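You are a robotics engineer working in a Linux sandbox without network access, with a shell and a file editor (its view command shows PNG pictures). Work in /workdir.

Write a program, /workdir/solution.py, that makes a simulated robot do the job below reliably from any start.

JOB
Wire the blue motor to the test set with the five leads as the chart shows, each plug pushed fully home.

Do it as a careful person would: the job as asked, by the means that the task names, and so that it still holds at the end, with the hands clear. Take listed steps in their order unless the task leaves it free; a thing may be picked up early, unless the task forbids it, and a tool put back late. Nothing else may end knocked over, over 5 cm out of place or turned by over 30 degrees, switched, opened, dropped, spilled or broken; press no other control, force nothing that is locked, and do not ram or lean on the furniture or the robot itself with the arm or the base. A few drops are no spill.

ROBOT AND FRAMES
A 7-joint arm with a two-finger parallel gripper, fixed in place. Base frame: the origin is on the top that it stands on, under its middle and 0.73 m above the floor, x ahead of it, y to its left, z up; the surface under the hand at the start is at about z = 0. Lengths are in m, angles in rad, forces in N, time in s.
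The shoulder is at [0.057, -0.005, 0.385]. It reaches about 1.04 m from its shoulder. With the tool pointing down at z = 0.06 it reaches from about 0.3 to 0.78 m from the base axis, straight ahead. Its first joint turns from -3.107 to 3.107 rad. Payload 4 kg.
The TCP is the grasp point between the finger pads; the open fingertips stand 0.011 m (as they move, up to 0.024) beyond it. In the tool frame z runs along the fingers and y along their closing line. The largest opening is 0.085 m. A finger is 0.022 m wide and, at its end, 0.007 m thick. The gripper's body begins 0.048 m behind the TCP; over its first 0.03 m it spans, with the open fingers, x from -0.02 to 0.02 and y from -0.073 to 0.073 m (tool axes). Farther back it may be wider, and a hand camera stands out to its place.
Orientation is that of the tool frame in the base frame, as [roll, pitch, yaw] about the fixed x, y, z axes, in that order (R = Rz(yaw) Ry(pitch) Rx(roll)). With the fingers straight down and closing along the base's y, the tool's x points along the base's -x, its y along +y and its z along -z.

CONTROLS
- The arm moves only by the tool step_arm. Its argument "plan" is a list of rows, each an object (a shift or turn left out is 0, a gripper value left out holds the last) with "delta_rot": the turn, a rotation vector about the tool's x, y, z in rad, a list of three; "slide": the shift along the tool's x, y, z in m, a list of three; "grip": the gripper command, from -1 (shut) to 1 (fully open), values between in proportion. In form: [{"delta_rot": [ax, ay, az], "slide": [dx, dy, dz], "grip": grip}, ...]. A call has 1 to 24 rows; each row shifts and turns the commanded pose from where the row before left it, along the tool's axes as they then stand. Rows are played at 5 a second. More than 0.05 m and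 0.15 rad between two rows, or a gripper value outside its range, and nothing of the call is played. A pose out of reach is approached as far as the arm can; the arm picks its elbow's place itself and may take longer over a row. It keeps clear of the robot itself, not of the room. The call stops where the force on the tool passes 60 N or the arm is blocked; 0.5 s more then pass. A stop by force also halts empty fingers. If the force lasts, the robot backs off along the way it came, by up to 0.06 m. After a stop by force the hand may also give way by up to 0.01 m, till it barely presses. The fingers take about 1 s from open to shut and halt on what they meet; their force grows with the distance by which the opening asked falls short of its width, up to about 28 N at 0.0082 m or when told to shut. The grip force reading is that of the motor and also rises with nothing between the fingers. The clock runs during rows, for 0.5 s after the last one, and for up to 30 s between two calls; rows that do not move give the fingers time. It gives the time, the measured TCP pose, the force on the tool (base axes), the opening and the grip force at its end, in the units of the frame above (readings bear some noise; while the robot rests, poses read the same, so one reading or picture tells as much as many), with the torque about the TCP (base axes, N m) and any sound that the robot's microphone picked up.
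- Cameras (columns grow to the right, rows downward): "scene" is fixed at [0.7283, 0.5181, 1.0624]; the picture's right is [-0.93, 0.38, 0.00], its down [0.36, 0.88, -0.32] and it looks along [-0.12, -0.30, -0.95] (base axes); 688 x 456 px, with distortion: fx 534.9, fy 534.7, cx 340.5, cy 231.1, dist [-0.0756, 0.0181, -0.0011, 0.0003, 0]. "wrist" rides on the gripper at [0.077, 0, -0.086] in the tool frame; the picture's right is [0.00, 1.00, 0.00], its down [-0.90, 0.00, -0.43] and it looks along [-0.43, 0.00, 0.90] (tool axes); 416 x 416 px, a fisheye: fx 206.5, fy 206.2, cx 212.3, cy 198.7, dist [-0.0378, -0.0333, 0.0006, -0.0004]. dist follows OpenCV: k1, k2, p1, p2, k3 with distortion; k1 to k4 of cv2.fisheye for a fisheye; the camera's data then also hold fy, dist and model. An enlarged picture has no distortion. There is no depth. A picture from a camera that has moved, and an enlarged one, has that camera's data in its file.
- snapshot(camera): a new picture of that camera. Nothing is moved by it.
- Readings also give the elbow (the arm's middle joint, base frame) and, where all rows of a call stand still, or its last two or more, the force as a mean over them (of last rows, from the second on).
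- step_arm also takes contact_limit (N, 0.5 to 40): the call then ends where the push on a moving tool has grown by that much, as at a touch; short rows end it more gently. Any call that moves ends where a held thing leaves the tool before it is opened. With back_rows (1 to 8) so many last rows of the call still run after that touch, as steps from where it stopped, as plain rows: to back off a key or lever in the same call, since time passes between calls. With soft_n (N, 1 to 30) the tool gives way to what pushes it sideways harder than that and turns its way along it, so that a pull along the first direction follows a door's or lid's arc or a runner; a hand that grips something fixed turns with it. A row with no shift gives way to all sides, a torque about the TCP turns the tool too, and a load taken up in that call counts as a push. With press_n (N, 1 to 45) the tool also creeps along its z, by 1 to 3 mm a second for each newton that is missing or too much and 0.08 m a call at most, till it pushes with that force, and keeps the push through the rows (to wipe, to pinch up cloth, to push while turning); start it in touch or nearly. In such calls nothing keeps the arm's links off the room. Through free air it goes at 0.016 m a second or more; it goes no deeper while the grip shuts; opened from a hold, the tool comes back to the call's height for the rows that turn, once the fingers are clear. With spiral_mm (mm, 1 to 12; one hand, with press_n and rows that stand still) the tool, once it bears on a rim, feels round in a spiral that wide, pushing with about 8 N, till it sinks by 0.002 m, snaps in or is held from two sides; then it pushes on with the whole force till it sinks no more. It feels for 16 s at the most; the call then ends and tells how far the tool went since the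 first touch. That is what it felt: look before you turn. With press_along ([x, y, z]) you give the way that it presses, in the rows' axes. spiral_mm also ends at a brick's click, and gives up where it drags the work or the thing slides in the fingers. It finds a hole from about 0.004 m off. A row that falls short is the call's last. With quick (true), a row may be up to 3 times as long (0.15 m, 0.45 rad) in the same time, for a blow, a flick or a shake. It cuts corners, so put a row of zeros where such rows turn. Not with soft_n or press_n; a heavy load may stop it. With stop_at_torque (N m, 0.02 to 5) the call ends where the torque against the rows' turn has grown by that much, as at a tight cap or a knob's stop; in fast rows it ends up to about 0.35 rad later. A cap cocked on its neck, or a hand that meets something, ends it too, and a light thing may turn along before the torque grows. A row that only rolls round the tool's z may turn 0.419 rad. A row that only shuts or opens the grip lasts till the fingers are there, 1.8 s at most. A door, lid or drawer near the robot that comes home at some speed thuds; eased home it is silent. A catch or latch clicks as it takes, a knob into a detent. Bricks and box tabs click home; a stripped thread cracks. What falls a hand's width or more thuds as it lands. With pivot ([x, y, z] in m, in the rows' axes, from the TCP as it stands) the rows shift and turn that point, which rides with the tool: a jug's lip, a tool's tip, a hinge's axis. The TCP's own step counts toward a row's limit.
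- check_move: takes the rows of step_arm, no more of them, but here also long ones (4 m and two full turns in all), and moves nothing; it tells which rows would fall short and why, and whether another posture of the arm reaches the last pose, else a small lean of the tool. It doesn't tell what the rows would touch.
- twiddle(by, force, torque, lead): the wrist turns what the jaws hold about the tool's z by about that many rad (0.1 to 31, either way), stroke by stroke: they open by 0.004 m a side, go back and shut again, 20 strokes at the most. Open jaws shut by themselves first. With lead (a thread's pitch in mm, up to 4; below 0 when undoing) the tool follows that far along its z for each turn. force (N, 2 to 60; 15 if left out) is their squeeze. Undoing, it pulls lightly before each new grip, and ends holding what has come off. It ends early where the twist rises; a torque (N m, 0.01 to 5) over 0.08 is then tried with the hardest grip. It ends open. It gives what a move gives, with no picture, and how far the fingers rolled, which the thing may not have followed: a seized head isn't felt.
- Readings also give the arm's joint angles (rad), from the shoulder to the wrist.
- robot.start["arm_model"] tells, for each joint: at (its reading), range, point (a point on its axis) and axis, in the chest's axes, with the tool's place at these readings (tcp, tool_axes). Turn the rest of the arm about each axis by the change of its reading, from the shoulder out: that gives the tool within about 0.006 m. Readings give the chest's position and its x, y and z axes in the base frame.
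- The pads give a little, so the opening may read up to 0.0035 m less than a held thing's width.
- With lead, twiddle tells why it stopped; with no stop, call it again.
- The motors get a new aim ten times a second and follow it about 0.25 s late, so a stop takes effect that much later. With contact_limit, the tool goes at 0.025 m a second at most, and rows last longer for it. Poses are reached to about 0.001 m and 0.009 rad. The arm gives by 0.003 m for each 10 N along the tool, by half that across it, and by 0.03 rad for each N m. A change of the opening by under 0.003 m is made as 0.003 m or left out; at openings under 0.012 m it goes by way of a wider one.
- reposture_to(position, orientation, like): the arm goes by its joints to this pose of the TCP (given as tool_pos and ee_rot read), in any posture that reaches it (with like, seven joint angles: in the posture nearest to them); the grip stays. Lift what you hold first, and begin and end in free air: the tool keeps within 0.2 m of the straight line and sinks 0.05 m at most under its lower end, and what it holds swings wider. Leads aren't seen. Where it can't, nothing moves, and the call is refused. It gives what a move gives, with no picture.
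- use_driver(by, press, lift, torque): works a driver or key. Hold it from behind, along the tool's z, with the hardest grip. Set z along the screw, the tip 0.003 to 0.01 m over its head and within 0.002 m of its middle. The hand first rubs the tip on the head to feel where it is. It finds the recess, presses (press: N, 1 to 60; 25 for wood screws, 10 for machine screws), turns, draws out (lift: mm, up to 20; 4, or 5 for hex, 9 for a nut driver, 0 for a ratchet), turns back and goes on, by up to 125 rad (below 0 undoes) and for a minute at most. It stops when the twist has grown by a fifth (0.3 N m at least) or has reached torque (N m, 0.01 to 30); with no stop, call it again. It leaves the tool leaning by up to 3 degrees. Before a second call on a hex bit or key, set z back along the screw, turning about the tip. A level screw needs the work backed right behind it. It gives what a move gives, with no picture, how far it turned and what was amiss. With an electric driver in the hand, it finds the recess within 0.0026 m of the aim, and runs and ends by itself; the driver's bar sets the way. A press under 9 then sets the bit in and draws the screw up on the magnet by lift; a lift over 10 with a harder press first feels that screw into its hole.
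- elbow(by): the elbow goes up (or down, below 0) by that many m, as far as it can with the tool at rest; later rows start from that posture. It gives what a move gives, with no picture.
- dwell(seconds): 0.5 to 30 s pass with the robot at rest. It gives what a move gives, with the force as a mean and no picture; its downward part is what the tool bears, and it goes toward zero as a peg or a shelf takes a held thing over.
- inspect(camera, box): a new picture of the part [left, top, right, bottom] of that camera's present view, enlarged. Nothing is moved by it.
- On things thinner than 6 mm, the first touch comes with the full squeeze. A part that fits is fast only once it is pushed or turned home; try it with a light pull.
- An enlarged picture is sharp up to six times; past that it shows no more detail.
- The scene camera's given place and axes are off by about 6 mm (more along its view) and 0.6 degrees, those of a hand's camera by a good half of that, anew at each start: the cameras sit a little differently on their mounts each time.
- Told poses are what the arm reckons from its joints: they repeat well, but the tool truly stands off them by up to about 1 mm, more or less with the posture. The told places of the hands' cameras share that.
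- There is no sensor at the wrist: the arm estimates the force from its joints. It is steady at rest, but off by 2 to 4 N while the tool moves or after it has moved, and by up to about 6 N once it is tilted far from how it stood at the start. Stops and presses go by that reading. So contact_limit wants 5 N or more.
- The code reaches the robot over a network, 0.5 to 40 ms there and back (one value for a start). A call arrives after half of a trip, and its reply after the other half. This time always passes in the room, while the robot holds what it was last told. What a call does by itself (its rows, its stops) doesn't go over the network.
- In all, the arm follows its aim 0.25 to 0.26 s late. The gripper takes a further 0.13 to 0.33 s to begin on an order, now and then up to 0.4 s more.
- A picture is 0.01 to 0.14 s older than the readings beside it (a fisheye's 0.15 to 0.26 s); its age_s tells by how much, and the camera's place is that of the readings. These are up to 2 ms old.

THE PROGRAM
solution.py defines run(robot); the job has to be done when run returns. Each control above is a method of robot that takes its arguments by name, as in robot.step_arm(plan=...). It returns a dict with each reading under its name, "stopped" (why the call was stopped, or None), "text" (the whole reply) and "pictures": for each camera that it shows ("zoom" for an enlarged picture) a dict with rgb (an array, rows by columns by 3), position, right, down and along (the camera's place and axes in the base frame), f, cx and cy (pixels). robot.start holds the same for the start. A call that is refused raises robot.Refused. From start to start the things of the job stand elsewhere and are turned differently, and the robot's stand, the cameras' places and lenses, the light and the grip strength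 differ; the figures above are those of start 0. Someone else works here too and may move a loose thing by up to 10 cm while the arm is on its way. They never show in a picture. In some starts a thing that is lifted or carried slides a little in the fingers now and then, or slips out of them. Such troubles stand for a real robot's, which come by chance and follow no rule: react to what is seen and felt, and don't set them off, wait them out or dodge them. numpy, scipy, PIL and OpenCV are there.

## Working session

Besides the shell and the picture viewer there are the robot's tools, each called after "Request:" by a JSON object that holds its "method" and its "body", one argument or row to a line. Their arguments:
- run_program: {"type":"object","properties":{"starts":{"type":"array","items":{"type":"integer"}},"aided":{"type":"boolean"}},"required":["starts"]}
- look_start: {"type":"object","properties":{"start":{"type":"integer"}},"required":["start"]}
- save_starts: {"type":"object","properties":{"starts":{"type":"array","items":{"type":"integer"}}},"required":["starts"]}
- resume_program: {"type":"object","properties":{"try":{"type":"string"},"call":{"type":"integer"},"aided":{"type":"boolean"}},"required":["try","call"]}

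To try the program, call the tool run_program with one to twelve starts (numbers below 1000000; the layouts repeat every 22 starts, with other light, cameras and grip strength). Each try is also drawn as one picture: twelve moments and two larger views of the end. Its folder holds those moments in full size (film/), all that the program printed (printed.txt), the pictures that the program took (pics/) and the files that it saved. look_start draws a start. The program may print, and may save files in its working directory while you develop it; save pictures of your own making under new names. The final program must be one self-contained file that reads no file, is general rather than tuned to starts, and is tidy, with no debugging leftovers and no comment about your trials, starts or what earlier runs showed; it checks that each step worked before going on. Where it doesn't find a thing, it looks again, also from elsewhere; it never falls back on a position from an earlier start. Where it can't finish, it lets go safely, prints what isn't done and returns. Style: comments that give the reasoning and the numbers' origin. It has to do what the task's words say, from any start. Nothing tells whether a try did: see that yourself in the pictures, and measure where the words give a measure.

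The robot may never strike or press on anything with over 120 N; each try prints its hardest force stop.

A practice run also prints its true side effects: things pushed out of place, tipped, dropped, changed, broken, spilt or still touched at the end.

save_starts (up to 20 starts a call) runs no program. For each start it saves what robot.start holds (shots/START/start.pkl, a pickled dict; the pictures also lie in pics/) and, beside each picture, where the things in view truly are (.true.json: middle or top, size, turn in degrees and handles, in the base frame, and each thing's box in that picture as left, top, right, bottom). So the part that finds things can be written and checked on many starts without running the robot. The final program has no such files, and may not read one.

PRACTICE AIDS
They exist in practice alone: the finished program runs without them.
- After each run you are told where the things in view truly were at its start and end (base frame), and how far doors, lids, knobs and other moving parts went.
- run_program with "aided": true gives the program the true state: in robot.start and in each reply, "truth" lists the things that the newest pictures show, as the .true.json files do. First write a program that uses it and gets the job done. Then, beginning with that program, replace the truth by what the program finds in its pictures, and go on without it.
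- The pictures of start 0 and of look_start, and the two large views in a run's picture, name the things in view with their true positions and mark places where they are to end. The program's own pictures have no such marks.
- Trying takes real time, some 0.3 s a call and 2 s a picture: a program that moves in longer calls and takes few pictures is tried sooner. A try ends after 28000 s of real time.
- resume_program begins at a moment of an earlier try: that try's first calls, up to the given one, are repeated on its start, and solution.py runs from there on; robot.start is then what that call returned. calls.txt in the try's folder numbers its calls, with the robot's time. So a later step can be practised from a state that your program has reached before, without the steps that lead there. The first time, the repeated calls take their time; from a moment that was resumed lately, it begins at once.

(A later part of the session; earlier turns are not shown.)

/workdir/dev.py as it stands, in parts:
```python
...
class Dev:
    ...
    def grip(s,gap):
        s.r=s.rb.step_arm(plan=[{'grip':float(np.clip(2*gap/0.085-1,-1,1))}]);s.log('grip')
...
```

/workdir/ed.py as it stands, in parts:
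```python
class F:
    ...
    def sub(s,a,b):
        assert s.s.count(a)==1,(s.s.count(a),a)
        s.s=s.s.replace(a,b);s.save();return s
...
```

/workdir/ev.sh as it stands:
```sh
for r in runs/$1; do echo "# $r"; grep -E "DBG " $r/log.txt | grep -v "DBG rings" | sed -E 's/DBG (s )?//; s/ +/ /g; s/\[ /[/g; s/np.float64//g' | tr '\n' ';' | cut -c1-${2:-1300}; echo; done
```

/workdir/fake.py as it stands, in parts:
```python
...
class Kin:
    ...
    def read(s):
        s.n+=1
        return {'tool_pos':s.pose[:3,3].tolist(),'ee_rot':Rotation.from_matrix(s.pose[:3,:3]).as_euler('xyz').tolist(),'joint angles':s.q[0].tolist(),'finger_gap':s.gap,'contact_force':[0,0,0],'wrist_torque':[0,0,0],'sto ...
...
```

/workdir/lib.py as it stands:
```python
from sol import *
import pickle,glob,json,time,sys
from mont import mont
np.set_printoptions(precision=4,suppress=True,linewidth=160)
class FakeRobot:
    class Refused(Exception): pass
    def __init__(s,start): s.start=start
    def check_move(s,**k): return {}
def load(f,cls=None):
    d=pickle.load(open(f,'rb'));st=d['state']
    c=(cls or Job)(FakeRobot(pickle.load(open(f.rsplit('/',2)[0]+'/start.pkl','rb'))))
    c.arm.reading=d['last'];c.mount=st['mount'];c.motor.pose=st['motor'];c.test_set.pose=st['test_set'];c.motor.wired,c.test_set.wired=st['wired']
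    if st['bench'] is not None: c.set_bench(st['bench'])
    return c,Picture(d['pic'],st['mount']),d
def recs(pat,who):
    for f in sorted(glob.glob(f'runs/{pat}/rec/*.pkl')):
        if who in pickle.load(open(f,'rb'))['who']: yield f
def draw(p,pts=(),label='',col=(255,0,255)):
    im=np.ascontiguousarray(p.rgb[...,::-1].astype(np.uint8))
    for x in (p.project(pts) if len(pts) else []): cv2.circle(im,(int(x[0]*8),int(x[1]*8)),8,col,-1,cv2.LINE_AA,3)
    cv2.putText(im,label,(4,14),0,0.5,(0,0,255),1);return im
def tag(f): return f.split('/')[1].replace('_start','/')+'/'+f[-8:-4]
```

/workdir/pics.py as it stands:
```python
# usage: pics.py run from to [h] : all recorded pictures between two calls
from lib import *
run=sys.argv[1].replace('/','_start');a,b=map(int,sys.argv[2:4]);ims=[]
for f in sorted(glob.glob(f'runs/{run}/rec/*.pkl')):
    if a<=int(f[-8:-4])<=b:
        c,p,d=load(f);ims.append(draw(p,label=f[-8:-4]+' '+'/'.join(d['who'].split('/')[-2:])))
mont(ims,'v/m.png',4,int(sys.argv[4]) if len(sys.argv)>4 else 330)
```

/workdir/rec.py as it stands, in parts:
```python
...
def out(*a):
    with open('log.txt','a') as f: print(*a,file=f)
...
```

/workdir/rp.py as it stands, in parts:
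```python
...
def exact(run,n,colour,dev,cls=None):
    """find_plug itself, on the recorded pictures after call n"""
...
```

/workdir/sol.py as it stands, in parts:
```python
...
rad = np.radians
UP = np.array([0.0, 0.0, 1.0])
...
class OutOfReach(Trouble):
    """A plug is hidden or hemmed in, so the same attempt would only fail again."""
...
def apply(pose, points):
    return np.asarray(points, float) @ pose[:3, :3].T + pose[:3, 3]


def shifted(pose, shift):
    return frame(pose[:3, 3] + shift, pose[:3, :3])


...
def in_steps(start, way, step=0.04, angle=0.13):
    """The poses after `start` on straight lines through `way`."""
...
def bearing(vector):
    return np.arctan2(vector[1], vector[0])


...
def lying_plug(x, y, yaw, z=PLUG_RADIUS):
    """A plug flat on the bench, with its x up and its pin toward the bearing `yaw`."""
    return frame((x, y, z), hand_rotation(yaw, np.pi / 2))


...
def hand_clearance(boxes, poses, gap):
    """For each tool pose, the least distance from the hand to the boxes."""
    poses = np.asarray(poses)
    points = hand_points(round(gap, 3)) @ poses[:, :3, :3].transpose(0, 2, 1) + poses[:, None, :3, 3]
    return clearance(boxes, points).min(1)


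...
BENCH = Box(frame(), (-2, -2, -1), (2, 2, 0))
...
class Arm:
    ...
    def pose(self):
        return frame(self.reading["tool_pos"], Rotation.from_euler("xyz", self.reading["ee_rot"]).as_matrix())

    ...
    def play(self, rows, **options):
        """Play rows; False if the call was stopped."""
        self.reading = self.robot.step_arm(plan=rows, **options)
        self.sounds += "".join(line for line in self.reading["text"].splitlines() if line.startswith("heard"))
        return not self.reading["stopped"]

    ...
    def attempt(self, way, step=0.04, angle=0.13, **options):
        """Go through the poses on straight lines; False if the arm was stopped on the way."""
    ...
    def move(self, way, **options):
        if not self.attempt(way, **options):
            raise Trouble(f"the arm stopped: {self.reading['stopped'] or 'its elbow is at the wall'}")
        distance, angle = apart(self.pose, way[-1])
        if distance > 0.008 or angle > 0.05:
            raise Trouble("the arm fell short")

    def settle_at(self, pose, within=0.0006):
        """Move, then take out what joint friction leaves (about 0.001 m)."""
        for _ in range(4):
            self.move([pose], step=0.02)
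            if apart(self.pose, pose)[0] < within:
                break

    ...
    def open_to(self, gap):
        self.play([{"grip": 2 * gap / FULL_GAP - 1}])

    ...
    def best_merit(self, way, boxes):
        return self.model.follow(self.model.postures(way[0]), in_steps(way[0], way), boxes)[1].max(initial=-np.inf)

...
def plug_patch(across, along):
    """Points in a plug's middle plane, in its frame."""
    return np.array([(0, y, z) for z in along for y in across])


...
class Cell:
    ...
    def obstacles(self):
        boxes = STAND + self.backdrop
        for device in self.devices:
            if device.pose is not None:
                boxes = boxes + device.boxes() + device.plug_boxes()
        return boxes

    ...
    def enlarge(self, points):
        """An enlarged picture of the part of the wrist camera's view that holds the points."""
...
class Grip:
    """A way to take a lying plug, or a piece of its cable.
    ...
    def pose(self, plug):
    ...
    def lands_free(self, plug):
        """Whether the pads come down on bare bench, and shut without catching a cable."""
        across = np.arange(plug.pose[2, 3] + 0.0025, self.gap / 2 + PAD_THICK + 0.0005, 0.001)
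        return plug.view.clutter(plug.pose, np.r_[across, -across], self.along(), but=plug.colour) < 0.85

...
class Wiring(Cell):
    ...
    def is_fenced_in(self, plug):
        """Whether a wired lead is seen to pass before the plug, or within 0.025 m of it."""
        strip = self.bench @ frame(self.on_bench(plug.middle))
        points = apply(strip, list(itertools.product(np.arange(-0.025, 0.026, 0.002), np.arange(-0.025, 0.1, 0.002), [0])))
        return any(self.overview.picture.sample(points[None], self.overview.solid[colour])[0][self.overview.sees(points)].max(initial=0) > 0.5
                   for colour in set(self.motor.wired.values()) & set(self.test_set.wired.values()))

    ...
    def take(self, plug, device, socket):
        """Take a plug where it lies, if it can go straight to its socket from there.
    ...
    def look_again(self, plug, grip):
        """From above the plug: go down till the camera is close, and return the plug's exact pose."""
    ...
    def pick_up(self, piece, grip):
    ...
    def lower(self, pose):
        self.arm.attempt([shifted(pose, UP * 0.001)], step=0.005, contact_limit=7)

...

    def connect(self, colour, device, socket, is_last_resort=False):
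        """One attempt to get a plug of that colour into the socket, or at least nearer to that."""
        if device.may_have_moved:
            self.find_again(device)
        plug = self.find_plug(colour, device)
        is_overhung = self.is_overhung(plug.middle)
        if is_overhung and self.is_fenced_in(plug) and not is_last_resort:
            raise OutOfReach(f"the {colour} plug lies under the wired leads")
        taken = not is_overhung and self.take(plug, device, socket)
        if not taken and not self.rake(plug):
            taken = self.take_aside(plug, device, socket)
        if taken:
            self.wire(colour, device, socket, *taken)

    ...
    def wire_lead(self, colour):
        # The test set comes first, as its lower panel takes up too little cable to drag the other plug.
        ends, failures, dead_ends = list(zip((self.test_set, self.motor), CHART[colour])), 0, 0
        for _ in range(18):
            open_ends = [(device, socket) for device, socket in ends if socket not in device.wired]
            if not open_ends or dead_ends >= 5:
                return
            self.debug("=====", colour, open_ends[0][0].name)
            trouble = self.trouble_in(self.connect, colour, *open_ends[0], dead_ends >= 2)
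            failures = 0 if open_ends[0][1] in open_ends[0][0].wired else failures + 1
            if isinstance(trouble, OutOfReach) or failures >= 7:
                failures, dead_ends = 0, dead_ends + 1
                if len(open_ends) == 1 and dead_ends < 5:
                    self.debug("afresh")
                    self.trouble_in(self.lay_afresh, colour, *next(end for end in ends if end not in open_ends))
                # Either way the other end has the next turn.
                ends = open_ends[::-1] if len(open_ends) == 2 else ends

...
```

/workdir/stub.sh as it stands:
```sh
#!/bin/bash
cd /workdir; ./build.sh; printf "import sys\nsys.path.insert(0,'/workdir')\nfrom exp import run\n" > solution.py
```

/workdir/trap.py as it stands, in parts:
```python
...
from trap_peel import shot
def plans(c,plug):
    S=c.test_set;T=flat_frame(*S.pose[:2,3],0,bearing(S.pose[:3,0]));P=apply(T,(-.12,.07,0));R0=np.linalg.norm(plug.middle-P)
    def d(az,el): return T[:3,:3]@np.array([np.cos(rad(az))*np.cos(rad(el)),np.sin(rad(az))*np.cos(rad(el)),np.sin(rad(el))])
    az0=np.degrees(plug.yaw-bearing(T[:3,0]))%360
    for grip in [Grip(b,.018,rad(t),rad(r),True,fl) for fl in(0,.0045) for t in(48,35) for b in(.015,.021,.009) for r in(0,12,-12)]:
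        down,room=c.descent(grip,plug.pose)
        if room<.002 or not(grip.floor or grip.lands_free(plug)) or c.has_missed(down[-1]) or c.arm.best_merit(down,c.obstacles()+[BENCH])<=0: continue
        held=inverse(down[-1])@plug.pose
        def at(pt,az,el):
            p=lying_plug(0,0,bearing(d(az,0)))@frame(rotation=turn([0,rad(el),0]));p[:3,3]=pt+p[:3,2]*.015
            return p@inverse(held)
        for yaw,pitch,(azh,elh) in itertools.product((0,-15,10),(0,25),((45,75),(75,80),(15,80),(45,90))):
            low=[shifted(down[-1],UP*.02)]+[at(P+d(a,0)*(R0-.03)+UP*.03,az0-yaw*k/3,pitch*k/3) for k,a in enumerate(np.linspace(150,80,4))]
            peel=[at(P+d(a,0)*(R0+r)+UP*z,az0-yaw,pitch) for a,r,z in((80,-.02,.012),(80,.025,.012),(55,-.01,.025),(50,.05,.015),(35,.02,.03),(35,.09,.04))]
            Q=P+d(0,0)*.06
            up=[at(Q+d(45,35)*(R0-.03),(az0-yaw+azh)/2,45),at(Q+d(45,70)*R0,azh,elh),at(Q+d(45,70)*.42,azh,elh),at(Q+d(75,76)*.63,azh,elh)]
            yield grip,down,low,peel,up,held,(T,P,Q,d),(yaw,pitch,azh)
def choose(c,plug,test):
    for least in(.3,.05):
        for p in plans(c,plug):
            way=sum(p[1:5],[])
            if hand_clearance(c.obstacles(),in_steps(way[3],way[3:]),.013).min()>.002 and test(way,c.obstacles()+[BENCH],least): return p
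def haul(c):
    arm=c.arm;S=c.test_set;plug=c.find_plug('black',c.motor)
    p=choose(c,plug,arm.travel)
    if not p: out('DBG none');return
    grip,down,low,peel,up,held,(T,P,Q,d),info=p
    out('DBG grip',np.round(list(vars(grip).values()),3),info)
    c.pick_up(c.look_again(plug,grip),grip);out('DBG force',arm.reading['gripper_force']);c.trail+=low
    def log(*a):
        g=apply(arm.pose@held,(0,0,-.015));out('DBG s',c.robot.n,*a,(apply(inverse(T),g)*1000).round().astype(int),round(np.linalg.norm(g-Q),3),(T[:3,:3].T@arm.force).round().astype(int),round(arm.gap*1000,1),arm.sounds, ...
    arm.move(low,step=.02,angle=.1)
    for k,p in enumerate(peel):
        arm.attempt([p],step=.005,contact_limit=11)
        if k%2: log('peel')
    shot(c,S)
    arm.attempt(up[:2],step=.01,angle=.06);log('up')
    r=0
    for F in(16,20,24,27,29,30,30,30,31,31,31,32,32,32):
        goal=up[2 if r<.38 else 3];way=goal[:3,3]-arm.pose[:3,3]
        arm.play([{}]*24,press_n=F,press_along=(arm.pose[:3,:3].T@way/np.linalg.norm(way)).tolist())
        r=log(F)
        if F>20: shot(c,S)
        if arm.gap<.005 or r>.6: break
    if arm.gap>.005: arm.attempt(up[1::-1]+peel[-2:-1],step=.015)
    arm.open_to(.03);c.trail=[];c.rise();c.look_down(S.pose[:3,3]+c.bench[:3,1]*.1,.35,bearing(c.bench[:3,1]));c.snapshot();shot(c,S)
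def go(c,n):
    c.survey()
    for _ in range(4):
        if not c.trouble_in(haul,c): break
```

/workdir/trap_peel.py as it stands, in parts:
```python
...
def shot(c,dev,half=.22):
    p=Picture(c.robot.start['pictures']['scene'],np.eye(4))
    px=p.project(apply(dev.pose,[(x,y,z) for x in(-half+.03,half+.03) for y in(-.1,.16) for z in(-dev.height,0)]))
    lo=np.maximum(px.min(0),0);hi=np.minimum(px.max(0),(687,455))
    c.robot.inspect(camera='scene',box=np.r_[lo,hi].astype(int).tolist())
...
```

View /workdir/v/m.png

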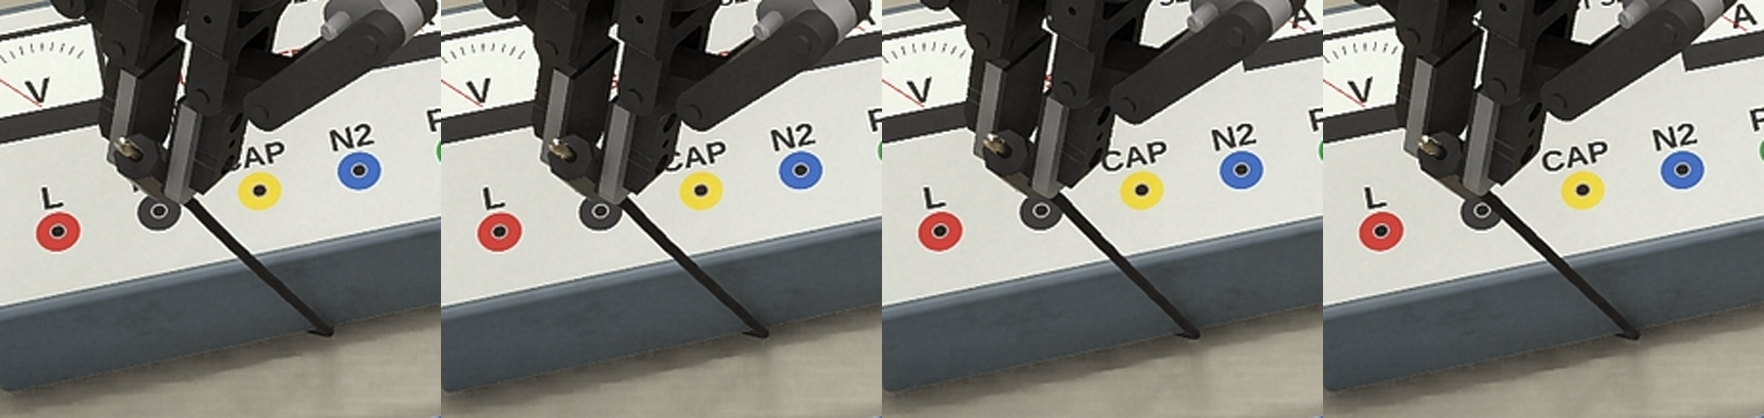

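```bash
cd /workdir && cp trap.py trap_sling.py && python - <<'E'
s=open('trap.py').read()
s=s.replace("for grip in [Grip(b,.018,rad(t),rad(r),True,fl) for fl in(0,.0045) for t in(48,35) for b in(.015,.021,.009) for r in(0,12,-12)]:",
 "for grip in [Grip(b,.014,rad(t),rad(r),True,fl) for fl in(0,) for t in(48,40) for b in(.045,.05,.056) for r in(0,12,-12)]:")
s=s.replace("if room<.002 or not(grip.floor or grip.lands_free(plug)) or","if room<.002 or")
s=s.replace("p[:3,3]=pt+p[:3,2]*.015","p[:3,3]=pt+p[:3,2]*.015")
s=s.replace("((45,75),(75,80),(15,80),(45,90))","[(a,EL[0]) for a in(45,75,15)]")
s=s.replace("at(Q+d(45,70)*R0,azh,elh),at(Q+d(45,70)*.42,azh,elh),at(Q+d(75,76)*.63,azh,elh)","at(Q+d(45,65)*R0,azh,elh),at(Q+d(40,62)*.42,azh,elh),at(Q+d(45,66)*.63,azh,elh)")
s=s.replace("def plans(","EL=[70]\ndef plans(")
s=s.replace("c.pick_up(c.look_again(plug,grip),grip);","""pose=grip.pose(c.look_again(plug,grip));arm.open_to(grip.gap);arm.move([shifted(pose,UP*.03)]);arm.settle_at(shifted(pose,UP*.016))
    arm.attempt([shifted(pose,-UP*.004)],step=.004,contact_limit=7);out('DBG land',arm.pose[2,3]-pose[2,3]);arm.open_to(0);c.trail=[arm.pose];out('DBG gap',arm.gap);c.enlarge(apply(plug.pose,plug_patch((-.02,.02),(-.06,.02))));""")
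s=s.replace("for F in(16,20,24,27,29,30,30,30,31,31,31,32,32,32):","for F in(16,22,27,31,34,37,40,42,44,44,44,44,44,44,44,44):")
s=s.replace("arm.play([{}]*24,press_n=F","arm.play([{}]*(24 if F<20 else 10),press_n=F")
s=s.replace("if arm.gap<.005 or r>.6: break","if arm.gap<.001 or r>.6: break").replace("if arm.gap>.005: arm.attempt","if arm.gap>.001: arm.attempt")
s=s.replace("def go(c,n):\n","def go(c,n):\n    EL[0]={13:70,57:80,79:62}.get(n,75)\n")
open('trap.py','w').write(s)
from ed import F
e=F('e')
e.sub("""    def connect(self, colour, device, socket, is_last_resort=False):""","""    def connect(self, colour, device, socket, failures, is_last_resort):""")
e.sub("""        if is_overhung and self.is_fenced_in(plug) and not is_last_resort:
            raise OutOfReach(f"the {colour} plug lies under the wired leads")
        taken = not is_overhung and self.take(plug, device, socket)
""","""        if is_overhung and self.is_fenced_in(plug) and not is_last_resort:
            raise OutOfReach(f"the {colour} plug lies under the wired leads")
        # An overhung plug is first moved into the open, unless its cable keeps drawing it back.
        taken = (not is_overhung or failures >= 3) and self.take(plug, device, socket)
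""")
e.sub("self.connect, colour, *open_ends[0], dead_ends >= 2)","self.connect, colour, *open_ends[0], failures, dead_ends >= 2)")
E
cat ed.py; ./stub.sh; grep -n "failures >= 3" sol.py; sed -n '/^class Arm:/,$p' src/a_base.py | sed -n 1,135p
```

```text
class F:
    def __init__(s,n): s.p=next(iter(__import__('glob').glob(f'/workdir/src/{n}_*.py')));s.s=open(s.p).read()
    def sub(s,a,b):
        assert s.s.count(a)==1,(s.s.count(a),a)
        s.s=s.s.replace(a,b);s.save();return s
    def cut(s,a,b,new):
        assert s.s.count(a)==1,(s.s.count(a),a)
        i=s.s.index(a);j=s.s.index(b,i) if b else len(s.s)
        s.s=s.s[:i]+new+s.s[j:];s.save();return s
    def save(s): open(s.p,'w').write(s.s)
1789:        taken = (not is_overhung or failures >= 3) and self.take(plug, device, socket)
class Arm:
    """The robot's controls in terms of poses."""

    def __init__(self, robot):
        self.robot = robot
        self.reading = robot.start
        self.model = ArmModel(robot.start)
        self.wall = None
        self.sounds = ""        # all that was heard since someone cleared it

    @property
    def pose(self):
        return frame(self.reading["tool_pos"], Rotation.from_euler("xyz", self.reading["ee_rot"]).as_matrix())

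    @property
    def joints(self):
        return np.array([self.reading["joint angles"]])

    @property
    def gap(self):
        return self.reading["finger_gap"]

    @property
    def force(self):
        return np.array(self.reading["contact_force"])

    @staticmethod
    def rows(poses):
        steps = [inverse(a) @ b for a, b in zip(poses, poses[1:])]
        return [{"slide": step[:3, 3].tolist(), "delta_rot": rotvec(step[:3, :3]).tolist()} for step in steps]

    def play(self, rows, **options):
        """Play rows; False if the call was stopped."""
        self.reading = self.robot.step_arm(plan=rows, **options)
        self.sounds += "".join(line for line in self.reading["text"].splitlines() if line.startswith("heard"))
        return not self.reading["stopped"]

    def wall_room(self, poses):
        """The links' least distance from the wall, from here through the poses."""
        if self.wall is None:
            return np.inf
        postures = [self.joints]
        for pose in poses:
            postures.append(self.model.solve(postures[-1], pose, 3)[0])
        return self.model.room(np.vstack(postures[1:]), [self.wall])[0].min()

    def attempt(self, way, step=0.04, angle=0.13, **options):
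        """Go through the poses on straight lines; False if the arm was stopped on the way."""
        poses = in_steps(self.pose, way, step, angle)
        rows = self.rows([self.pose] + poses)
        while rows:
            # The arm picks its elbow's place itself, and the model foresees that (to 0.03 m)
            # only for some 0.2 m.  So it goes in parts, and the elbow is raised off the wall.
            count = min(24, round(0.2 / step))
            if self.wall_room(poses[:count]) < 0.0:
                with contextlib.suppress(self.robot.Refused):
                    self.reading = self.robot.elbow(by=0.15)
                if self.wall_room(poses[:count]) < min(-0.02, self.wall_room([self.pose]) - 0.002):
                    return False
            if not self.play(rows[:count], **options):
                return False
            rows, poses = rows[count:], poses[count:]
        return True

    def move(self, way, **options):
        if not self.attempt(way, **options):
            raise Trouble(f"the arm stopped: {self.reading['stopped'] or 'its elbow is at the wall'}")
        distance, angle = apart(self.pose, way[-1])
        if distance > 0.008 or angle > 0.05:
            raise Trouble("the arm fell short")

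    def settle_at(self, pose, within=0.0006):
        """Move, then take out what joint friction leaves (about 0.001 m)."""
        for _ in range(4):
            self.move([pose], step=0.02)
            if apart(self.pose, pose)[0] < within:
                break

    def reaches(self, way):
        """The robot's own verdict on a way from here; it knows its body better than the model."""
        return not self.robot.check_move(plan=self.rows([self.pose] + list(way))[:24]).get("would fall short")

    def open_to(self, gap):
        self.play([{"grip": 2 * gap / FULL_GAP - 1}])

    def rest(self, seconds=0.5):
        self.reading = self.robot.dwell(seconds=seconds)

    def swing(self, path):
        """Go by joints through the postures, in stages too short for the robot to take another way."""
        here = self.joints[0]
        for joints, following in zip(path, [*path[1:], np.inf]):
            if np.abs(following - here).max() > 0.9:
                here = joints
                position, rotation = (part[0] for part in self.model.forward(joints[None])[:2])
                try:
                    self.reading = self.robot.reposture_to(
                        position=position.tolist(), orientation=Rotation.from_matrix(rotation).as_euler("xyz").tolist(),
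                        like=joints.tolist())
                except self.robot.Refused:
                    return False
                if self.reading["stopped"]:
                    raise Trouble(f"the arm stopped: {self.reading['stopped']}")
        return True

    def swing_path(self, goal, boxes):
        """Postures from here to the goal that keep off everything, or None."""
        parts = np.linspace(0, 1, 25)[1:, None]
        # An arm that starts too near to something must still be able to leave.
        least = min(0.01, self.model.room(self.joints, boxes)[0][0] - 0.003)
        for lift in (0.0, 0.3, 0.6):        # of the shoulder, half way
            path = self.joints + parts * (goal - self.joints) - lift * np.sin(np.pi * parts) * np.eye(7)[1]
            poses = [frame(*pose) for pose in zip(*self.model.forward(path)[:2])]
            if (self.model.room(path, boxes)[0].min() > least
                    and hand_clearance(boxes + [CABLE_ZONE], poses, self.gap).min() > 0.012):
                return path
        return None

    def best_merit(self, way, boxes):
        return self.model.follow(self.model.postures(way[0]), in_steps(way[0], way), boxes)[1].max(initial=-np.inf)

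    def travel(self, way, boxes, least=0.0):
        """Go to way[0] in a posture that does all the rest with the `least` merit; False if there is none."""
        model, rest, there = self.model, in_steps(way[0], way), in_steps(self.pose, way[:1])
        straight, merit = model.follow(self.joints, there, boxes)
        if (merit[0] > 0.3 and model.follow(straight, rest, boxes)[1][0] > max(least, 0.6)
                and hand_clearance(boxes, there, self.gap).min() > 0.01 and self.reaches(way)):
            self.move(way[:1])
            if model.follow(self.joints, rest, boxes)[1][0] > max(least, 0.3):
                return True
        q = np.vstack([straight, model.postures(way[0])])
        merit = model.follow(q, rest, boxes)[1]
        if merit.max() <= least:
            return False
        # Among equals: the elbow high, and little way to go.
```

Request:
{"method": "run_program", "body": {
  "starts": [13,57,79],
  "aided": true
}}

```text
start 13: the program ran to its end; ended at 109 s after 88 calls; force stops 0; side effects: none; picture: runs/040_start13/film.png
truly, at the start (base frame, m): red test lead middle [0.47, 0.303, 0.003]; red plug middle [0.779, 0.307, 0.006], turned -80.0 degrees; red plug middle [0.16, 0.306, 0.006], turned 84.0 degrees; black test lead middle [0.55, 0.184, 0.002]; black plug middle [0.852, 0.115, 0.006], turned -104.0 degrees; black plug middle [0.248, 0.25, 0.011], turned -62.0 degrees; yellow test lead middle [0.593, 0.362, 0.002]; yellow plug middle [0.902, 0.351, 0.006], turned 61.0 degrees; yellow plug middle [0.283, 0.372, 0.006], turned 49.0 degrees; blue test lead middle [0.428, 0.27, 0.003]; blue plug middle [0.733, 0.26, 0.006], turned 102.0 degrees; blue plug middle [0.127, 0.27, 0.006], turned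 94.0 degrees; green test lead middle [0.435, 0.295, 0.002]; green plug middle [0.738, 0.341, 0.006], turned 64.0 degrees; green plug middle [0.137, 0.221, 0.006], turned 69.0 degrees; blue motor middle [0.326, 0.154, 0.069], turned -179.0 degrees
truly, at the end (base frame, m): red test lead middle [0.47, 0.303, 0.003]; red plug middle [0.779, 0.307, 0.006], turned -80.0 degrees; red plug middle [0.16, 0.306, 0.006], turned 84.0 degrees; black test lead middle [0.55, 0.184, 0.002]; black plug middle [0.852, 0.115, 0.006], turned -104.0 degrees; black plug middle [0.248, 0.25, 0.011], turned -62.0 degrees; yellow test lead middle [0.593, 0.362, 0.002]; yellow plug middle [0.902, 0.351, 0.006], turned 61.0 degrees; yellow plug middle [0.283, 0.372, 0.006], turned 49.0 degrees; blue test lead middle [0.428, 0.27, 0.003]; blue plug middle [0.733, 0.26, 0.006], turned 102.0 degrees; blue plug middle [0.127, 0.27, 0.006], turned 94.0 degrees; green test lead middle [0.435, 0.295, 0.002]; green plug middle [0.738, 0.341, 0.006], turned 64.0 degrees; green plug middle [0.137, 0.221, 0.006], turned 69.0 degrees; blue motor middle [0.326, 0.154, 0.069], turned -179.0 degrees

start 57: the program ran to its end; ended at 115 s after 88 calls; force stops 0; side effects: none; picture: runs/040_start57/film.png
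truly, at the start (base frame, m): red test lead middle [0.47, 0.303, 0.003]; red plug middle [0.779, 0.307, 0.006], turned -80.0 degrees; red plug middle [0.16, 0.306, 0.006], turned 84.0 degrees; black test lead middle [0.55, 0.184, 0.002]; black plug middle [0.248, 0.25, 0.011], turned -62.0 degrees; yellow test lead middle [0.593, 0.362, 0.002]; yellow plug middle [0.902, 0.351, 0.006], turned 61.0 degrees; yellow plug middle [0.283, 0.372, 0.006], turned 49.0 degrees; blue test lead middle [0.428, 0.27, 0.003]; blue plug middle [0.733, 0.26, 0.006], turned 102.0 degrees; blue plug middle [0.127, 0.27, 0.006], turned 94.0 degrees; green test lead middle [0.435, 0.295, 0.002]; green plug middle [0.738, 0.341, 0.006], turned 64.0 degrees; green plug middle [0.137, 0.221, 0.006], turned 69.0 degrees; blue motor middle [0.326, 0.154, 0.069], turned -179.0 degrees; motor test set middle [0.613, 0.139, 0.038], turned 179.0 degrees
truly, at the end (base frame, m): red test lead middle [0.47, 0.303, 0.003]; red plug middle [0.779, 0.307, 0.006], turned -80.0 degrees; red plug middle [0.16, 0.306, 0.006], turned 84.0 degrees; black test lead middle [0.55, 0.184, 0.002]; black plug middle [0.248, 0.25, 0.011], turned -62.0 degrees; yellow test lead middle [0.593, 0.362, 0.002]; yellow plug middle [0.902, 0.351, 0.006], turned 61.0 degrees; yellow plug middle [0.283, 0.372, 0.006], turned 49.0 degrees; blue test lead middle [0.428, 0.27, 0.003]; blue plug middle [0.733, 0.26, 0.006], turned 102.0 degrees; blue plug middle [0.127, 0.27, 0.006], turned 94.0 degrees; green test lead middle [0.435, 0.295, 0.002]; green plug middle [0.738, 0.341, 0.006], turned 64.0 degrees; green plug middle [0.137, 0.221, 0.006], turned 69.0 degrees; blue motor middle [0.326, 0.154, 0.069], turned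 -179.0 degrees

start 79: the program ran to its end; ended at 102 s after 87 calls; force stops 0; side effects: none; picture: runs/040_start79/film.png
truly, at the start (base frame, m): red test lead middle [0.47, 0.303, 0.003]; red plug middle [0.779, 0.307, 0.006], turned -80.0 degrees; red plug middle [0.16, 0.306, 0.006], turned 84.0 degrees; black test lead middle [0.55, 0.184, 0.002]; black plug middle [0.852, 0.115, 0.006], turned -104.0 degrees; black plug middle [0.248, 0.25, 0.011], turned -62.0 degrees; yellow test lead middle [0.593, 0.362, 0.002]; yellow plug middle [0.902, 0.351, 0.006], turned 61.0 degrees; yellow plug middle [0.283, 0.372, 0.006], turned 49.0 degrees; blue test lead middle [0.428, 0.27, 0.003]; blue plug middle [0.733, 0.26, 0.006], turned 102.0 degrees; blue plug middle [0.127, 0.27, 0.006], turned 94.0 degrees; green test lead middle [0.435, 0.295, 0.002]; green plug middle [0.738, 0.341, 0.006], turned 64.0 degrees; green plug middle [0.137, 0.221, 0.006], turned 69.0 degrees; blue motor middle [0.326, 0.154, 0.069], turned -179.0 degrees
truly, at the end (base frame, m): red test lead middle [0.47, 0.303, 0.003]; red plug middle [0.779, 0.307, 0.006], turned -80.0 degrees; red plug middle [0.16, 0.306, 0.006], turned 84.0 degrees; black test lead middle [0.55, 0.184, 0.002]; black plug middle [0.852, 0.115, 0.006], turned -104.0 degrees; black plug middle [0.248, 0.25, 0.011], turned -62.0 degrees; yellow test lead middle [0.593, 0.362, 0.002]; yellow plug middle [0.902, 0.351, 0.006], turned 61.0 degrees; yellow plug middle [0.283, 0.372, 0.006], turned 49.0 degrees; blue test lead middle [0.428, 0.27, 0.003]; blue plug middle [0.733, 0.26, 0.006], turned 102.0 degrees; blue plug middle [0.127, 0.27, 0.006], turned 94.0 degrees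; green test lead middle [0.435, 0.295, 0.002]; green plug middle [0.738, 0.341, 0.006], turned 64.0 degrees; green plug middle [0.137, 0.221, 0.006], turned 69.0 degrees; blue motor middle [0.326, 0.154, 0.069], turned -179.0 degrees
```

```bash
cd /workdir && ./ev.sh '040_*' | cut -c1-200; cat rp.py | head -40; ls runs/040_start57/rec | tail -3
```

```text
# runs/040_start13
none;===== END 0 t 108.7 real 73;

# runs/040_start57
none;===== END 0 t 113.8 real 73;

# runs/040_start79
none;===== END 0 t 101.1 real 70;

# replay find_plug from records: rp(run, call number of the ===== line)
from lib import *
def rp(run,n,colour,cls=None):
    fs=[f for f in sorted(glob.glob(f'runs/{run}/rec/*.pkl')) if int(f[-8:-4])>n]
    ov=None
    for f in fs:
        who=pickle.load(open(f,'rb'))['who']
        if 'overlook' in who: ov=f
        elif 'find_plug/look_closer' in who:
            c,p,d=load(ov,cls);eye=p.pose[:3,3]
            ray=p.pose[:3,:3]@[0,-np.sin(rad(15)),np.cos(rad(15))];centre=eye-ray*eye[2]/ray[2]
            c.overview=c.bench_view(p,centre,.36);c.loose=c.overview.plugs()
            c2,p2,_=load(f,cls);c.arm.reading=c2.arm.reading;c.enlarge=lambda pts:p2
            mid=p2.pose[:3,3]-p2.pose[:3,2]*p2.pose[2,3]/p2.pose[2,2]
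            plug=min((x for x in c.loose if x.colour==colour),key=lambda x:np.linalg.norm(x.middle-mid),default=None)
            if plug is None: print('none',run,n);return
            c.loose.remove(plug);seen=c.look_closer(plug)
            if seen: return c,seen
def top(c,plug,marks=()):
    mid=c.on_bench(plug.middle);g=plane_grid(c.bench@frame((mid[0],-.16,.004)),.22,.18,.001)[::-1]
    im=np.ascontiguousarray(c.overview.picture.sample(g)[...,::-1].astype(np.uint8))
    px=lambda p:(int((c.on_bench(p)[0]-mid[0]+.22)*1000),int((.02-c.on_bench(p)[1])*1000))
    for m in [plug.pose]+list(marks): cv2.arrowedLine(im,px(apply(m,(0,0,-.04))),px(apply(m,(0,0,.016))),(255,0,255) if m is plug.pose else (255,255,0),1)
    return im
def exact(run,n,colour,dev,cls=None):
    """find_plug itself, on the recorded pictures after call n"""
    fs=iter([f for f in sorted(glob.glob(f'runs/{run}/rec/*.pkl')) if int(f[-8:-4])>n and 'find_plug' in pickle.load(open(f,'rb'))['who']][:12])
    import itertools as it
    f0=next(fs);c=load(f0,cls)[0];fs=it.chain([f0],fs)
    def pic(*a):
        c2,p,d=load(next(fs),cls);c.arm.reading=c2.arm.reading;return p
    c.snapshot=c.enlarge=pic;c.look_down=lambda *a,**k:True
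    plug=c.find_plug(colour,c.devices[dev]);del c.look_down
    return c,plug
0080.pkl
0087.pkl
0088.pkl
```

```bash
cd /workdir && python - <<'E'
s=open('trap_sling.py').read()
s=s.replace("def plans(","EL=[70]\ndef plans(")
s=s.replace("((45,75),(75,80),(15,80),(45,90))","[(a,EL[0]) for a in(45,75,15)]").replace("(0,-15,10),(0,25),","(0,-15,10),(0,),")
s=s.replace("at(Q+d(45,70)*R0,azh,elh),at(Q+d(45,70)*.42,azh,elh),at(Q+d(75,76)*.63,azh,elh)","at(Q+d(45,65)*R0,azh,elh),at(Q+d(40,62)*.42,azh,elh),at(Q+d(45,66)*.63,azh,elh)")
s=s.replace("""    shot(c,S)
    arm.attempt(up[:2]""","""    now=arm.pose@held;spot=lying_plug(*(now[:3,3]-d(35,0)*.025)[:2],bearing(d(95,0)))
    arm.move([shifted(grip.pose(spot),UP*.01)],step=.01,angle=.08);c.lower(grip.pose(spot));c.enlarge(apply(spot,plug_patch((-.02,.02),(-.06,.02))))
    g2=Grip(.046,.017,rad(48),0,True,0);pose=g2.pose(spot);arm.open_to(.017);arm.move([shifted(pose,UP*.003)],step=.008)
    arm.attempt([shifted(pose,-UP*.004)],step=.004,contact_limit=7);out('DBG land',arm.pose[2,3]-pose[2,3]);arm.open_to(0);c.trail=[arm.pose];out('DBG gap',arm.gap);c.enlarge(apply(spot,plug_patch((-.02,.02),(-.06,.02))))
    arm.attempt(up[:2]""")
s=s.replace("for F in(16,20,24,27,29,30,30,30,31,31,31,32,32,32):","for F in(16,22,27,31,34,37,40,42,44,44,44,44,44,44,44,44):")
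s=s.replace("arm.play([{}]*24,press_n=F","arm.play([{}]*(24 if F<20 else 10),press_n=F")
s=s.replace("if arm.gap<.005 or r>.6: break","if arm.gap<.001 or r>.6: break").replace("if arm.gap>.005: arm.attempt","if arm.gap>.001: arm.attempt")
s=s.replace("def go(c,n):\n","def go(c,n):\n    EL[0]={13:70,57:80,79:62}.get(n,75)\n")
s=s.replace("for _ in range(4):","for _ in range(1):")
open('trap.py','w').write(s)
E
cat > t5.py <<'E'
from rp import *
import trap
for run,el in (('040_start13',70),('040_start57',80),('040_start79',62)):
    c,plug=exact(run,80,'black',0);trap.EL[0]=el
    p=trap.choose(c,plug,lambda w,b,l:c.arm.best_merit(w,b)>l);print(run,p and (vars(p[0]),p[-1]))
E
time python t5.py
```

```text
040_start13 None
040_start57 None
040_start79 None
real	1m56.979s
user	1m56.587s
sys	0m0.228s
```

```bash
cd /workdir && cat > t5.py <<'E'
from rp import *
import trap
c,plug=exact('040_start57',80,'black',0)
B=c.obstacles()+[BENCH]
for el in (62,70,75,80):
    trap.EL[0]=el
    for p in itertools.islice(trap.plans(c,plug),3):
        way=sum(p[1:5],[]);print(el,p[-1],[round(float(c.arm.best_merit(way[:k],B)),2) for k in(-4,-2,-1,None)],round(hand_clearance(c.obstacles(),in_steps(way[3],way[3:]),.013).min(),3),np.degrees(np.arccos(way[-2][:3,2]@-p[6][3](40,62))).round(),way[-1][:3,3].round(2))
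E
time python t5.py
```

```text
62 (0, 0, 45) [0.5, 0.5, 0.5, -inf] 0.005 42.0 [0.73 0.38 0.59]
62 (0, 0, 75) [0.5, 0.5, -inf, -inf] 0.005 40.0 [0.73 0.38 0.59]
62 (0, 0, 15) [0.5, 0.5, 0.5, -inf] 0.005 41.0 [0.73 0.39 0.59]
70 (0, 0, 45) [0.5, 0.5, 0.5, -inf] 0.005 50.0 [0.73 0.38 0.59]
70 (0, 0, 75) [0.5, 0.5, 0.5, -inf] 0.005 48.0 [0.73 0.37 0.59]
70 (0, 0, 15) [0.5, 0.5, 0.5, -inf] 0.005 49.0 [0.72 0.38 0.59]
75 (0, 0, 45) [0.5, 0.5, 0.5, -inf] 0.005 55.0 [0.73 0.38 0.59]
75 (0, 0, 75) [0.5, 0.5, 0.5, -inf] 0.005 52.0 [0.73 0.37 0.59]
75 (0, 0, 15) [0.5, 0.5, 0.5, -inf] 0.005 54.0 [0.72 0.38 0.59]
80 (0, 0, 45) [0.5, 0.5, 0.5, -inf] 0.005 60.0 [0.73 0.38 0.59]
80 (0, 0, 75) [0.5, 0.5, 0.5, -inf] 0.005 57.0 [0.73 0.37 0.59]
80 (0, 0, 15) [0.5, 0.5, 0.5, -inf] 0.005 58.0 [0.72 0.38 0.59]
real	0m11.680s
user	0m11.607s
sys	0m0.192s
```

```bash
cd /workdir && sed -i 's/at(Q+d(45,66)\*.63,azh,elh)/at(Q+d(75,72)*.6,azh,elh)/; s/{13:70,57:80,79:62}/{13:62,57:48,79:55}/' trap.py && sed -i 's/(62,70,75,80)/(62,55,48)/' t5.py && python t5.py
```

```text
62 (0, 0, 45) [0.5, 0.5, 0.5, -inf] 0.005 42.0 [0.6  0.38 0.59]
62 (0, 0, 75) [0.5, 0.5, -inf, -inf] 0.005 40.0 [0.6  0.38 0.59]
62 (0, 0, 15) [0.5, 0.5, 0.5, -inf] 0.005 41.0 [0.59 0.38 0.59]
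55 (0, 0, 45) [0.5, 0.5, -inf, -inf] 0.005 35.0 [0.6  0.38 0.59]
55 (0, 0, 75) [0.5, 0.5, -inf, -inf] 0.005 34.0 [0.6  0.38 0.59]
55 (0, 0, 15) [0.5, 0.5, -inf, -inf] 0.005 34.0 [0.59 0.39 0.59]
48 (0, 0, 45) [0.5, 0.5, -inf, -inf] 0.005 28.0 [0.6  0.38 0.59]
48 (0, 0, 75) [0.5, 0.5, -inf, -inf] 0.005 28.0 [0.6  0.38 0.59]
48 (0, 0, 15) [0.5, 0.5, -inf, -inf] 0.005 28.0 [0.6  0.39 0.59]
```

```bash
cd /workdir && sed -i 's/at(Q+d(40,62)\*.42,azh,elh),at(Q+d(75,72)\*.6,azh,elh)/at(Q+d(70,66)*.40,azh,elh),at(Q+d(85,68)*.48,azh,elh)/; s/for a in(45,75,15)/for a in(75,45,105)/; s/r>.6: break/r>.5: break/' trap.py && sed -i 's/(40,62)/(70,66)/; s/(62,55,48)/(66,60,54)/' t5.py && sed -i 's/{13:62,57:48,79:55}/{13:66,57:54,79:60}/' trap.py && python t5.py
```

```text
66 (0, 0, 75) [0.5, 0.5, 0.5, 0.5] 0.005 42.0 [0.57 0.38 0.46]
66 (0, 0, 45) [0.5, 0.5, 0.5, 0.5] 0.005 41.0 [0.56 0.38 0.46]
66 (0, 0, 105) [0.5, 0.5, 0.5, 0.5] 0.005 40.0 [0.57 0.38 0.46]
60 (0, 0, 75) [0.5, 0.5, 0.5, 0.5] 0.005 36.0 [0.57 0.38 0.46]
60 (0, 0, 45) [0.5, 0.5, 0.5, 0.5] 0.005 35.0 [0.56 0.38 0.46]
60 (0, 0, 105) [0.5, 0.5, 0.5, 0.28] 0.005 34.0 [0.57 0.38 0.46]
54 (0, 0, 75) [0.5, 0.5, 0.5, 0.37] 0.005 30.0 [0.57 0.38 0.46]
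54 (0, 0, 45) [0.5, 0.5, 0.5, 0.5] 0.005 30.0 [0.56 0.38 0.46]
54 (0, 0, 105) [0.5, 0.5, 0.5, -inf] 0.005 29.0 [0.57 0.38 0.46]
```

Request:
{"method": "run_program", "body": {
  "starts": [13,57,79],
  "aided": true
}}

```text
start 13: the program ran to its end; ended at 194 s after 126 calls; force stops 0; side effects: none; picture: runs/041_start13/film.png
truly, at the start (base frame, m): red test lead middle [0.47, 0.303, 0.003]; red plug middle [0.779, 0.307, 0.006], turned -80.0 degrees; red plug middle [0.16, 0.306, 0.006], turned 84.0 degrees; black test lead middle [0.55, 0.184, 0.002]; black plug middle [0.852, 0.115, 0.006], turned -104.0 degrees; black plug middle [0.248, 0.25, 0.011], turned -62.0 degrees; yellow test lead middle [0.593, 0.362, 0.002]; yellow plug middle [0.902, 0.351, 0.006], turned 61.0 degrees; yellow plug middle [0.283, 0.372, 0.006], turned 49.0 degrees; blue test lead middle [0.428, 0.27, 0.003]; blue plug middle [0.733, 0.26, 0.006], turned 102.0 degrees; blue plug middle [0.127, 0.27, 0.006], turned 94.0 degrees; green test lead middle [0.435, 0.295, 0.002]; green plug middle [0.738, 0.341, 0.006], turned 64.0 degrees; green plug middle [0.137, 0.221, 0.006], turned 69.0 degrees; blue motor middle [0.326, 0.154, 0.069], turned -179.0 degrees
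truly, at the end (base frame, m): red test lead middle [0.47, 0.303, 0.003]; red plug middle [0.779, 0.307, 0.006], turned -81.0 degrees; red plug middle [0.16, 0.306, 0.006], turned 85.0 degrees; black test lead middle [0.554, 0.19, 0.003]; black plug middle [0.853, 0.129, 0.006], turned -91.0 degrees; black plug middle [0.252, 0.236, 0.008], turned -101.0 degrees; yellow test lead middle [0.593, 0.362, 0.002]; yellow plug middle [0.902, 0.351, 0.006], turned 59.0 degrees; yellow plug middle [0.283, 0.372, 0.006], turned 45.0 degrees; blue test lead middle [0.428, 0.272, 0.003]; blue plug middle [0.735, 0.26, 0.006], turned 82.0 degrees; blue plug middle [0.125, 0.27, 0.006], turned 94.0 degrees; green test lead middle [0.436, 0.294, 0.002]; green plug middle [0.74, 0.345, 0.006], turned 75.0 degrees; green plug middle [0.137, 0.22, 0.006], turned 96.0 degrees; blue motor middle [0.326, 0.154, 0.069], turned -179.0 degrees

start 57: the program ran to its end; ended at 194 s after 124 calls; force stops 0; side effects: none; picture: runs/041_start57/film.png
truly, at the start (base frame, m): red test lead middle [0.47, 0.303, 0.003]; red plug middle [0.779, 0.307, 0.006], turned -80.0 degrees; red plug middle [0.16, 0.306, 0.006], turned 84.0 degrees; black test lead middle [0.55, 0.184, 0.002]; black plug middle [0.248, 0.25, 0.011], turned -62.0 degrees; yellow test lead middle [0.593, 0.362, 0.002]; yellow plug middle [0.902, 0.351, 0.006], turned 61.0 degrees; yellow plug middle [0.283, 0.372, 0.006], turned 49.0 degrees; blue test lead middle [0.428, 0.27, 0.003]; blue plug middle [0.733, 0.26, 0.006], turned 102.0 degrees; blue plug middle [0.127, 0.27, 0.006], turned 94.0 degrees; green test lead middle [0.435, 0.295, 0.002]; green plug middle [0.738, 0.341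, 0.006], turned 64.0 degrees; green plug middle [0.137, 0.221, 0.006], turned 69.0 degrees; blue motor middle [0.326, 0.154, 0.069], turned -179.0 degrees; motor test set middle [0.613, 0.139, 0.038], turned 179.0 degrees
truly, at the end (base frame, m): red test lead middle [0.47, 0.304, 0.003]; red plug middle [0.779, 0.307, 0.006], turned -81.0 degrees; red plug middle [0.16, 0.306, 0.006], turned 83.0 degrees; black test lead middle [0.554, 0.193, 0.002]; black plug middle [0.254, 0.248, 0.011], turned -55.0 degrees; yellow test lead middle [0.593, 0.362, 0.002]; yellow plug middle [0.902, 0.351, 0.006], turned 61.0 degrees; yellow plug middle [0.283, 0.372, 0.006], turned 49.0 degrees; blue test lead middle [0.434, 0.277, 0.003]; blue plug middle [0.741, 0.247, 0.006], turned 51.0 degrees; blue plug middle [0.125, 0.27, 0.006], turned 31.0 degrees; green test lead middle [0.436, 0.296, 0.002]; green plug middle [0.739, 0.341, 0.006], turned 74.0 degrees; green plug middle [0.139, 0.221, 0.006], turned 83.0 degrees; blue motor middle [0.326, 0.154, 0.069], turned -179.0 degrees

start 79: the program ran to its end; ended at 180 s after 124 calls; force stops 0; side effects: none; picture: runs/041_start79/film.png
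truly, at the start (base frame, m): red test lead middle [0.47, 0.303, 0.003]; red plug middle [0.779, 0.307, 0.006], turned -80.0 degrees; red plug middle [0.16, 0.306, 0.006], turned 84.0 degrees; black test lead middle [0.55, 0.184, 0.002]; black plug middle [0.852, 0.115, 0.006], turned -104.0 degrees; black plug middle [0.248, 0.25, 0.011], turned -62.0 degrees; yellow test lead middle [0.593, 0.362, 0.002]; yellow plug middle [0.902, 0.351, 0.006], turned 61.0 degrees; yellow plug middle [0.283, 0.372, 0.006], turned 49.0 degrees; blue test lead middle [0.428, 0.27, 0.003]; blue plug middle [0.733, 0.26, 0.006], turned 102.0 degrees; blue plug middle [0.127, 0.27, 0.006], turned 94.0 degrees; green test lead middle [0.435, 0.295, 0.002]; green plug middle [0.738, 0.341, 0.006], turned 64.0 degrees; green plug middle [0.137, 0.221, 0.006], turned 69.0 degrees; blue motor middle [0.326, 0.154, 0.069], turned -179.0 degrees
truly, at the end (base frame, m): red test lead middle [0.47, 0.304, 0.003]; red plug middle [0.779, 0.307, 0.006], turned -80.0 degrees; red plug middle [0.16, 0.306, 0.006], turned 84.0 degrees; black test lead middle [0.554, 0.193, 0.002]; black plug middle [0.852, 0.115, 0.006], turned 60.0 degrees; black plug middle [0.254, 0.247, 0.01], turned -57.0 degrees; yellow test lead middle [0.593, 0.362, 0.002]; yellow plug middle [0.902, 0.351, 0.006], turned 61.0 degrees; yellow plug middle [0.283, 0.372, 0.006], turned 49.0 degrees; blue test lead middle [0.433, 0.275, 0.003]; blue plug middle [0.741, 0.244, 0.006], turned 52.0 degrees; blue plug middle [0.125, 0.27, 0.006], turned 59.0 degrees; green test lead middle [0.435, 0.296, 0.002]; green plug middle [0.739, 0.341, 0.006], turned 72.0 degrees; green plug middle [0.138, 0.221, 0.006], turned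 81.0 degrees; blue motor middle [0.326, 0.154, 0.069], turned -179.0 degrees
```

```bash
cd /workdir && ./ev.sh '041_*' | tr ';' '\n' | cut -c1-130 | grep -v peel; python pics.py 041/13 100 200 400
```

```text
# runs/041_start13
grip [0.015 0.018 0.838 0. 1. 0.004] (0, 0, 75)
force 30.6
TROUBLE the arm fell short
===== END 0 t 193.8 real 234


# runs/041_start57
grip [0.015 0.018 0.838 0. 1. 0. ] (0, 0, 75)
force 28.5
TROUBLE the arm fell short
===== END 0 t 193.8 real 232


# runs/041_start79
grip [0.015 0.018 0.838 0. 1. 0. ] (0, 0, 75)
force 44.2
TROUBLE the arm fell short
===== END 0 t 180.5 real 226

Traceback (most recent call last):
  File "/workdir/pics.py", line 7, in <module>
    mont(ims,'v/m.png',4,int(sys.argv[4]) if len(sys.argv)>4 else 330)
    ~~~~^^^^^^^^^^^^^^^^^^^^^^^^^^^^^^^^^^^^^^^^^^^^^^^^^^^^^^^^^^^^^^
  File "/workdir/mont.py", line 10, in mont
    W=max(r.shape[1] for r in rows)
ValueError: max() iterable argument is empty
```

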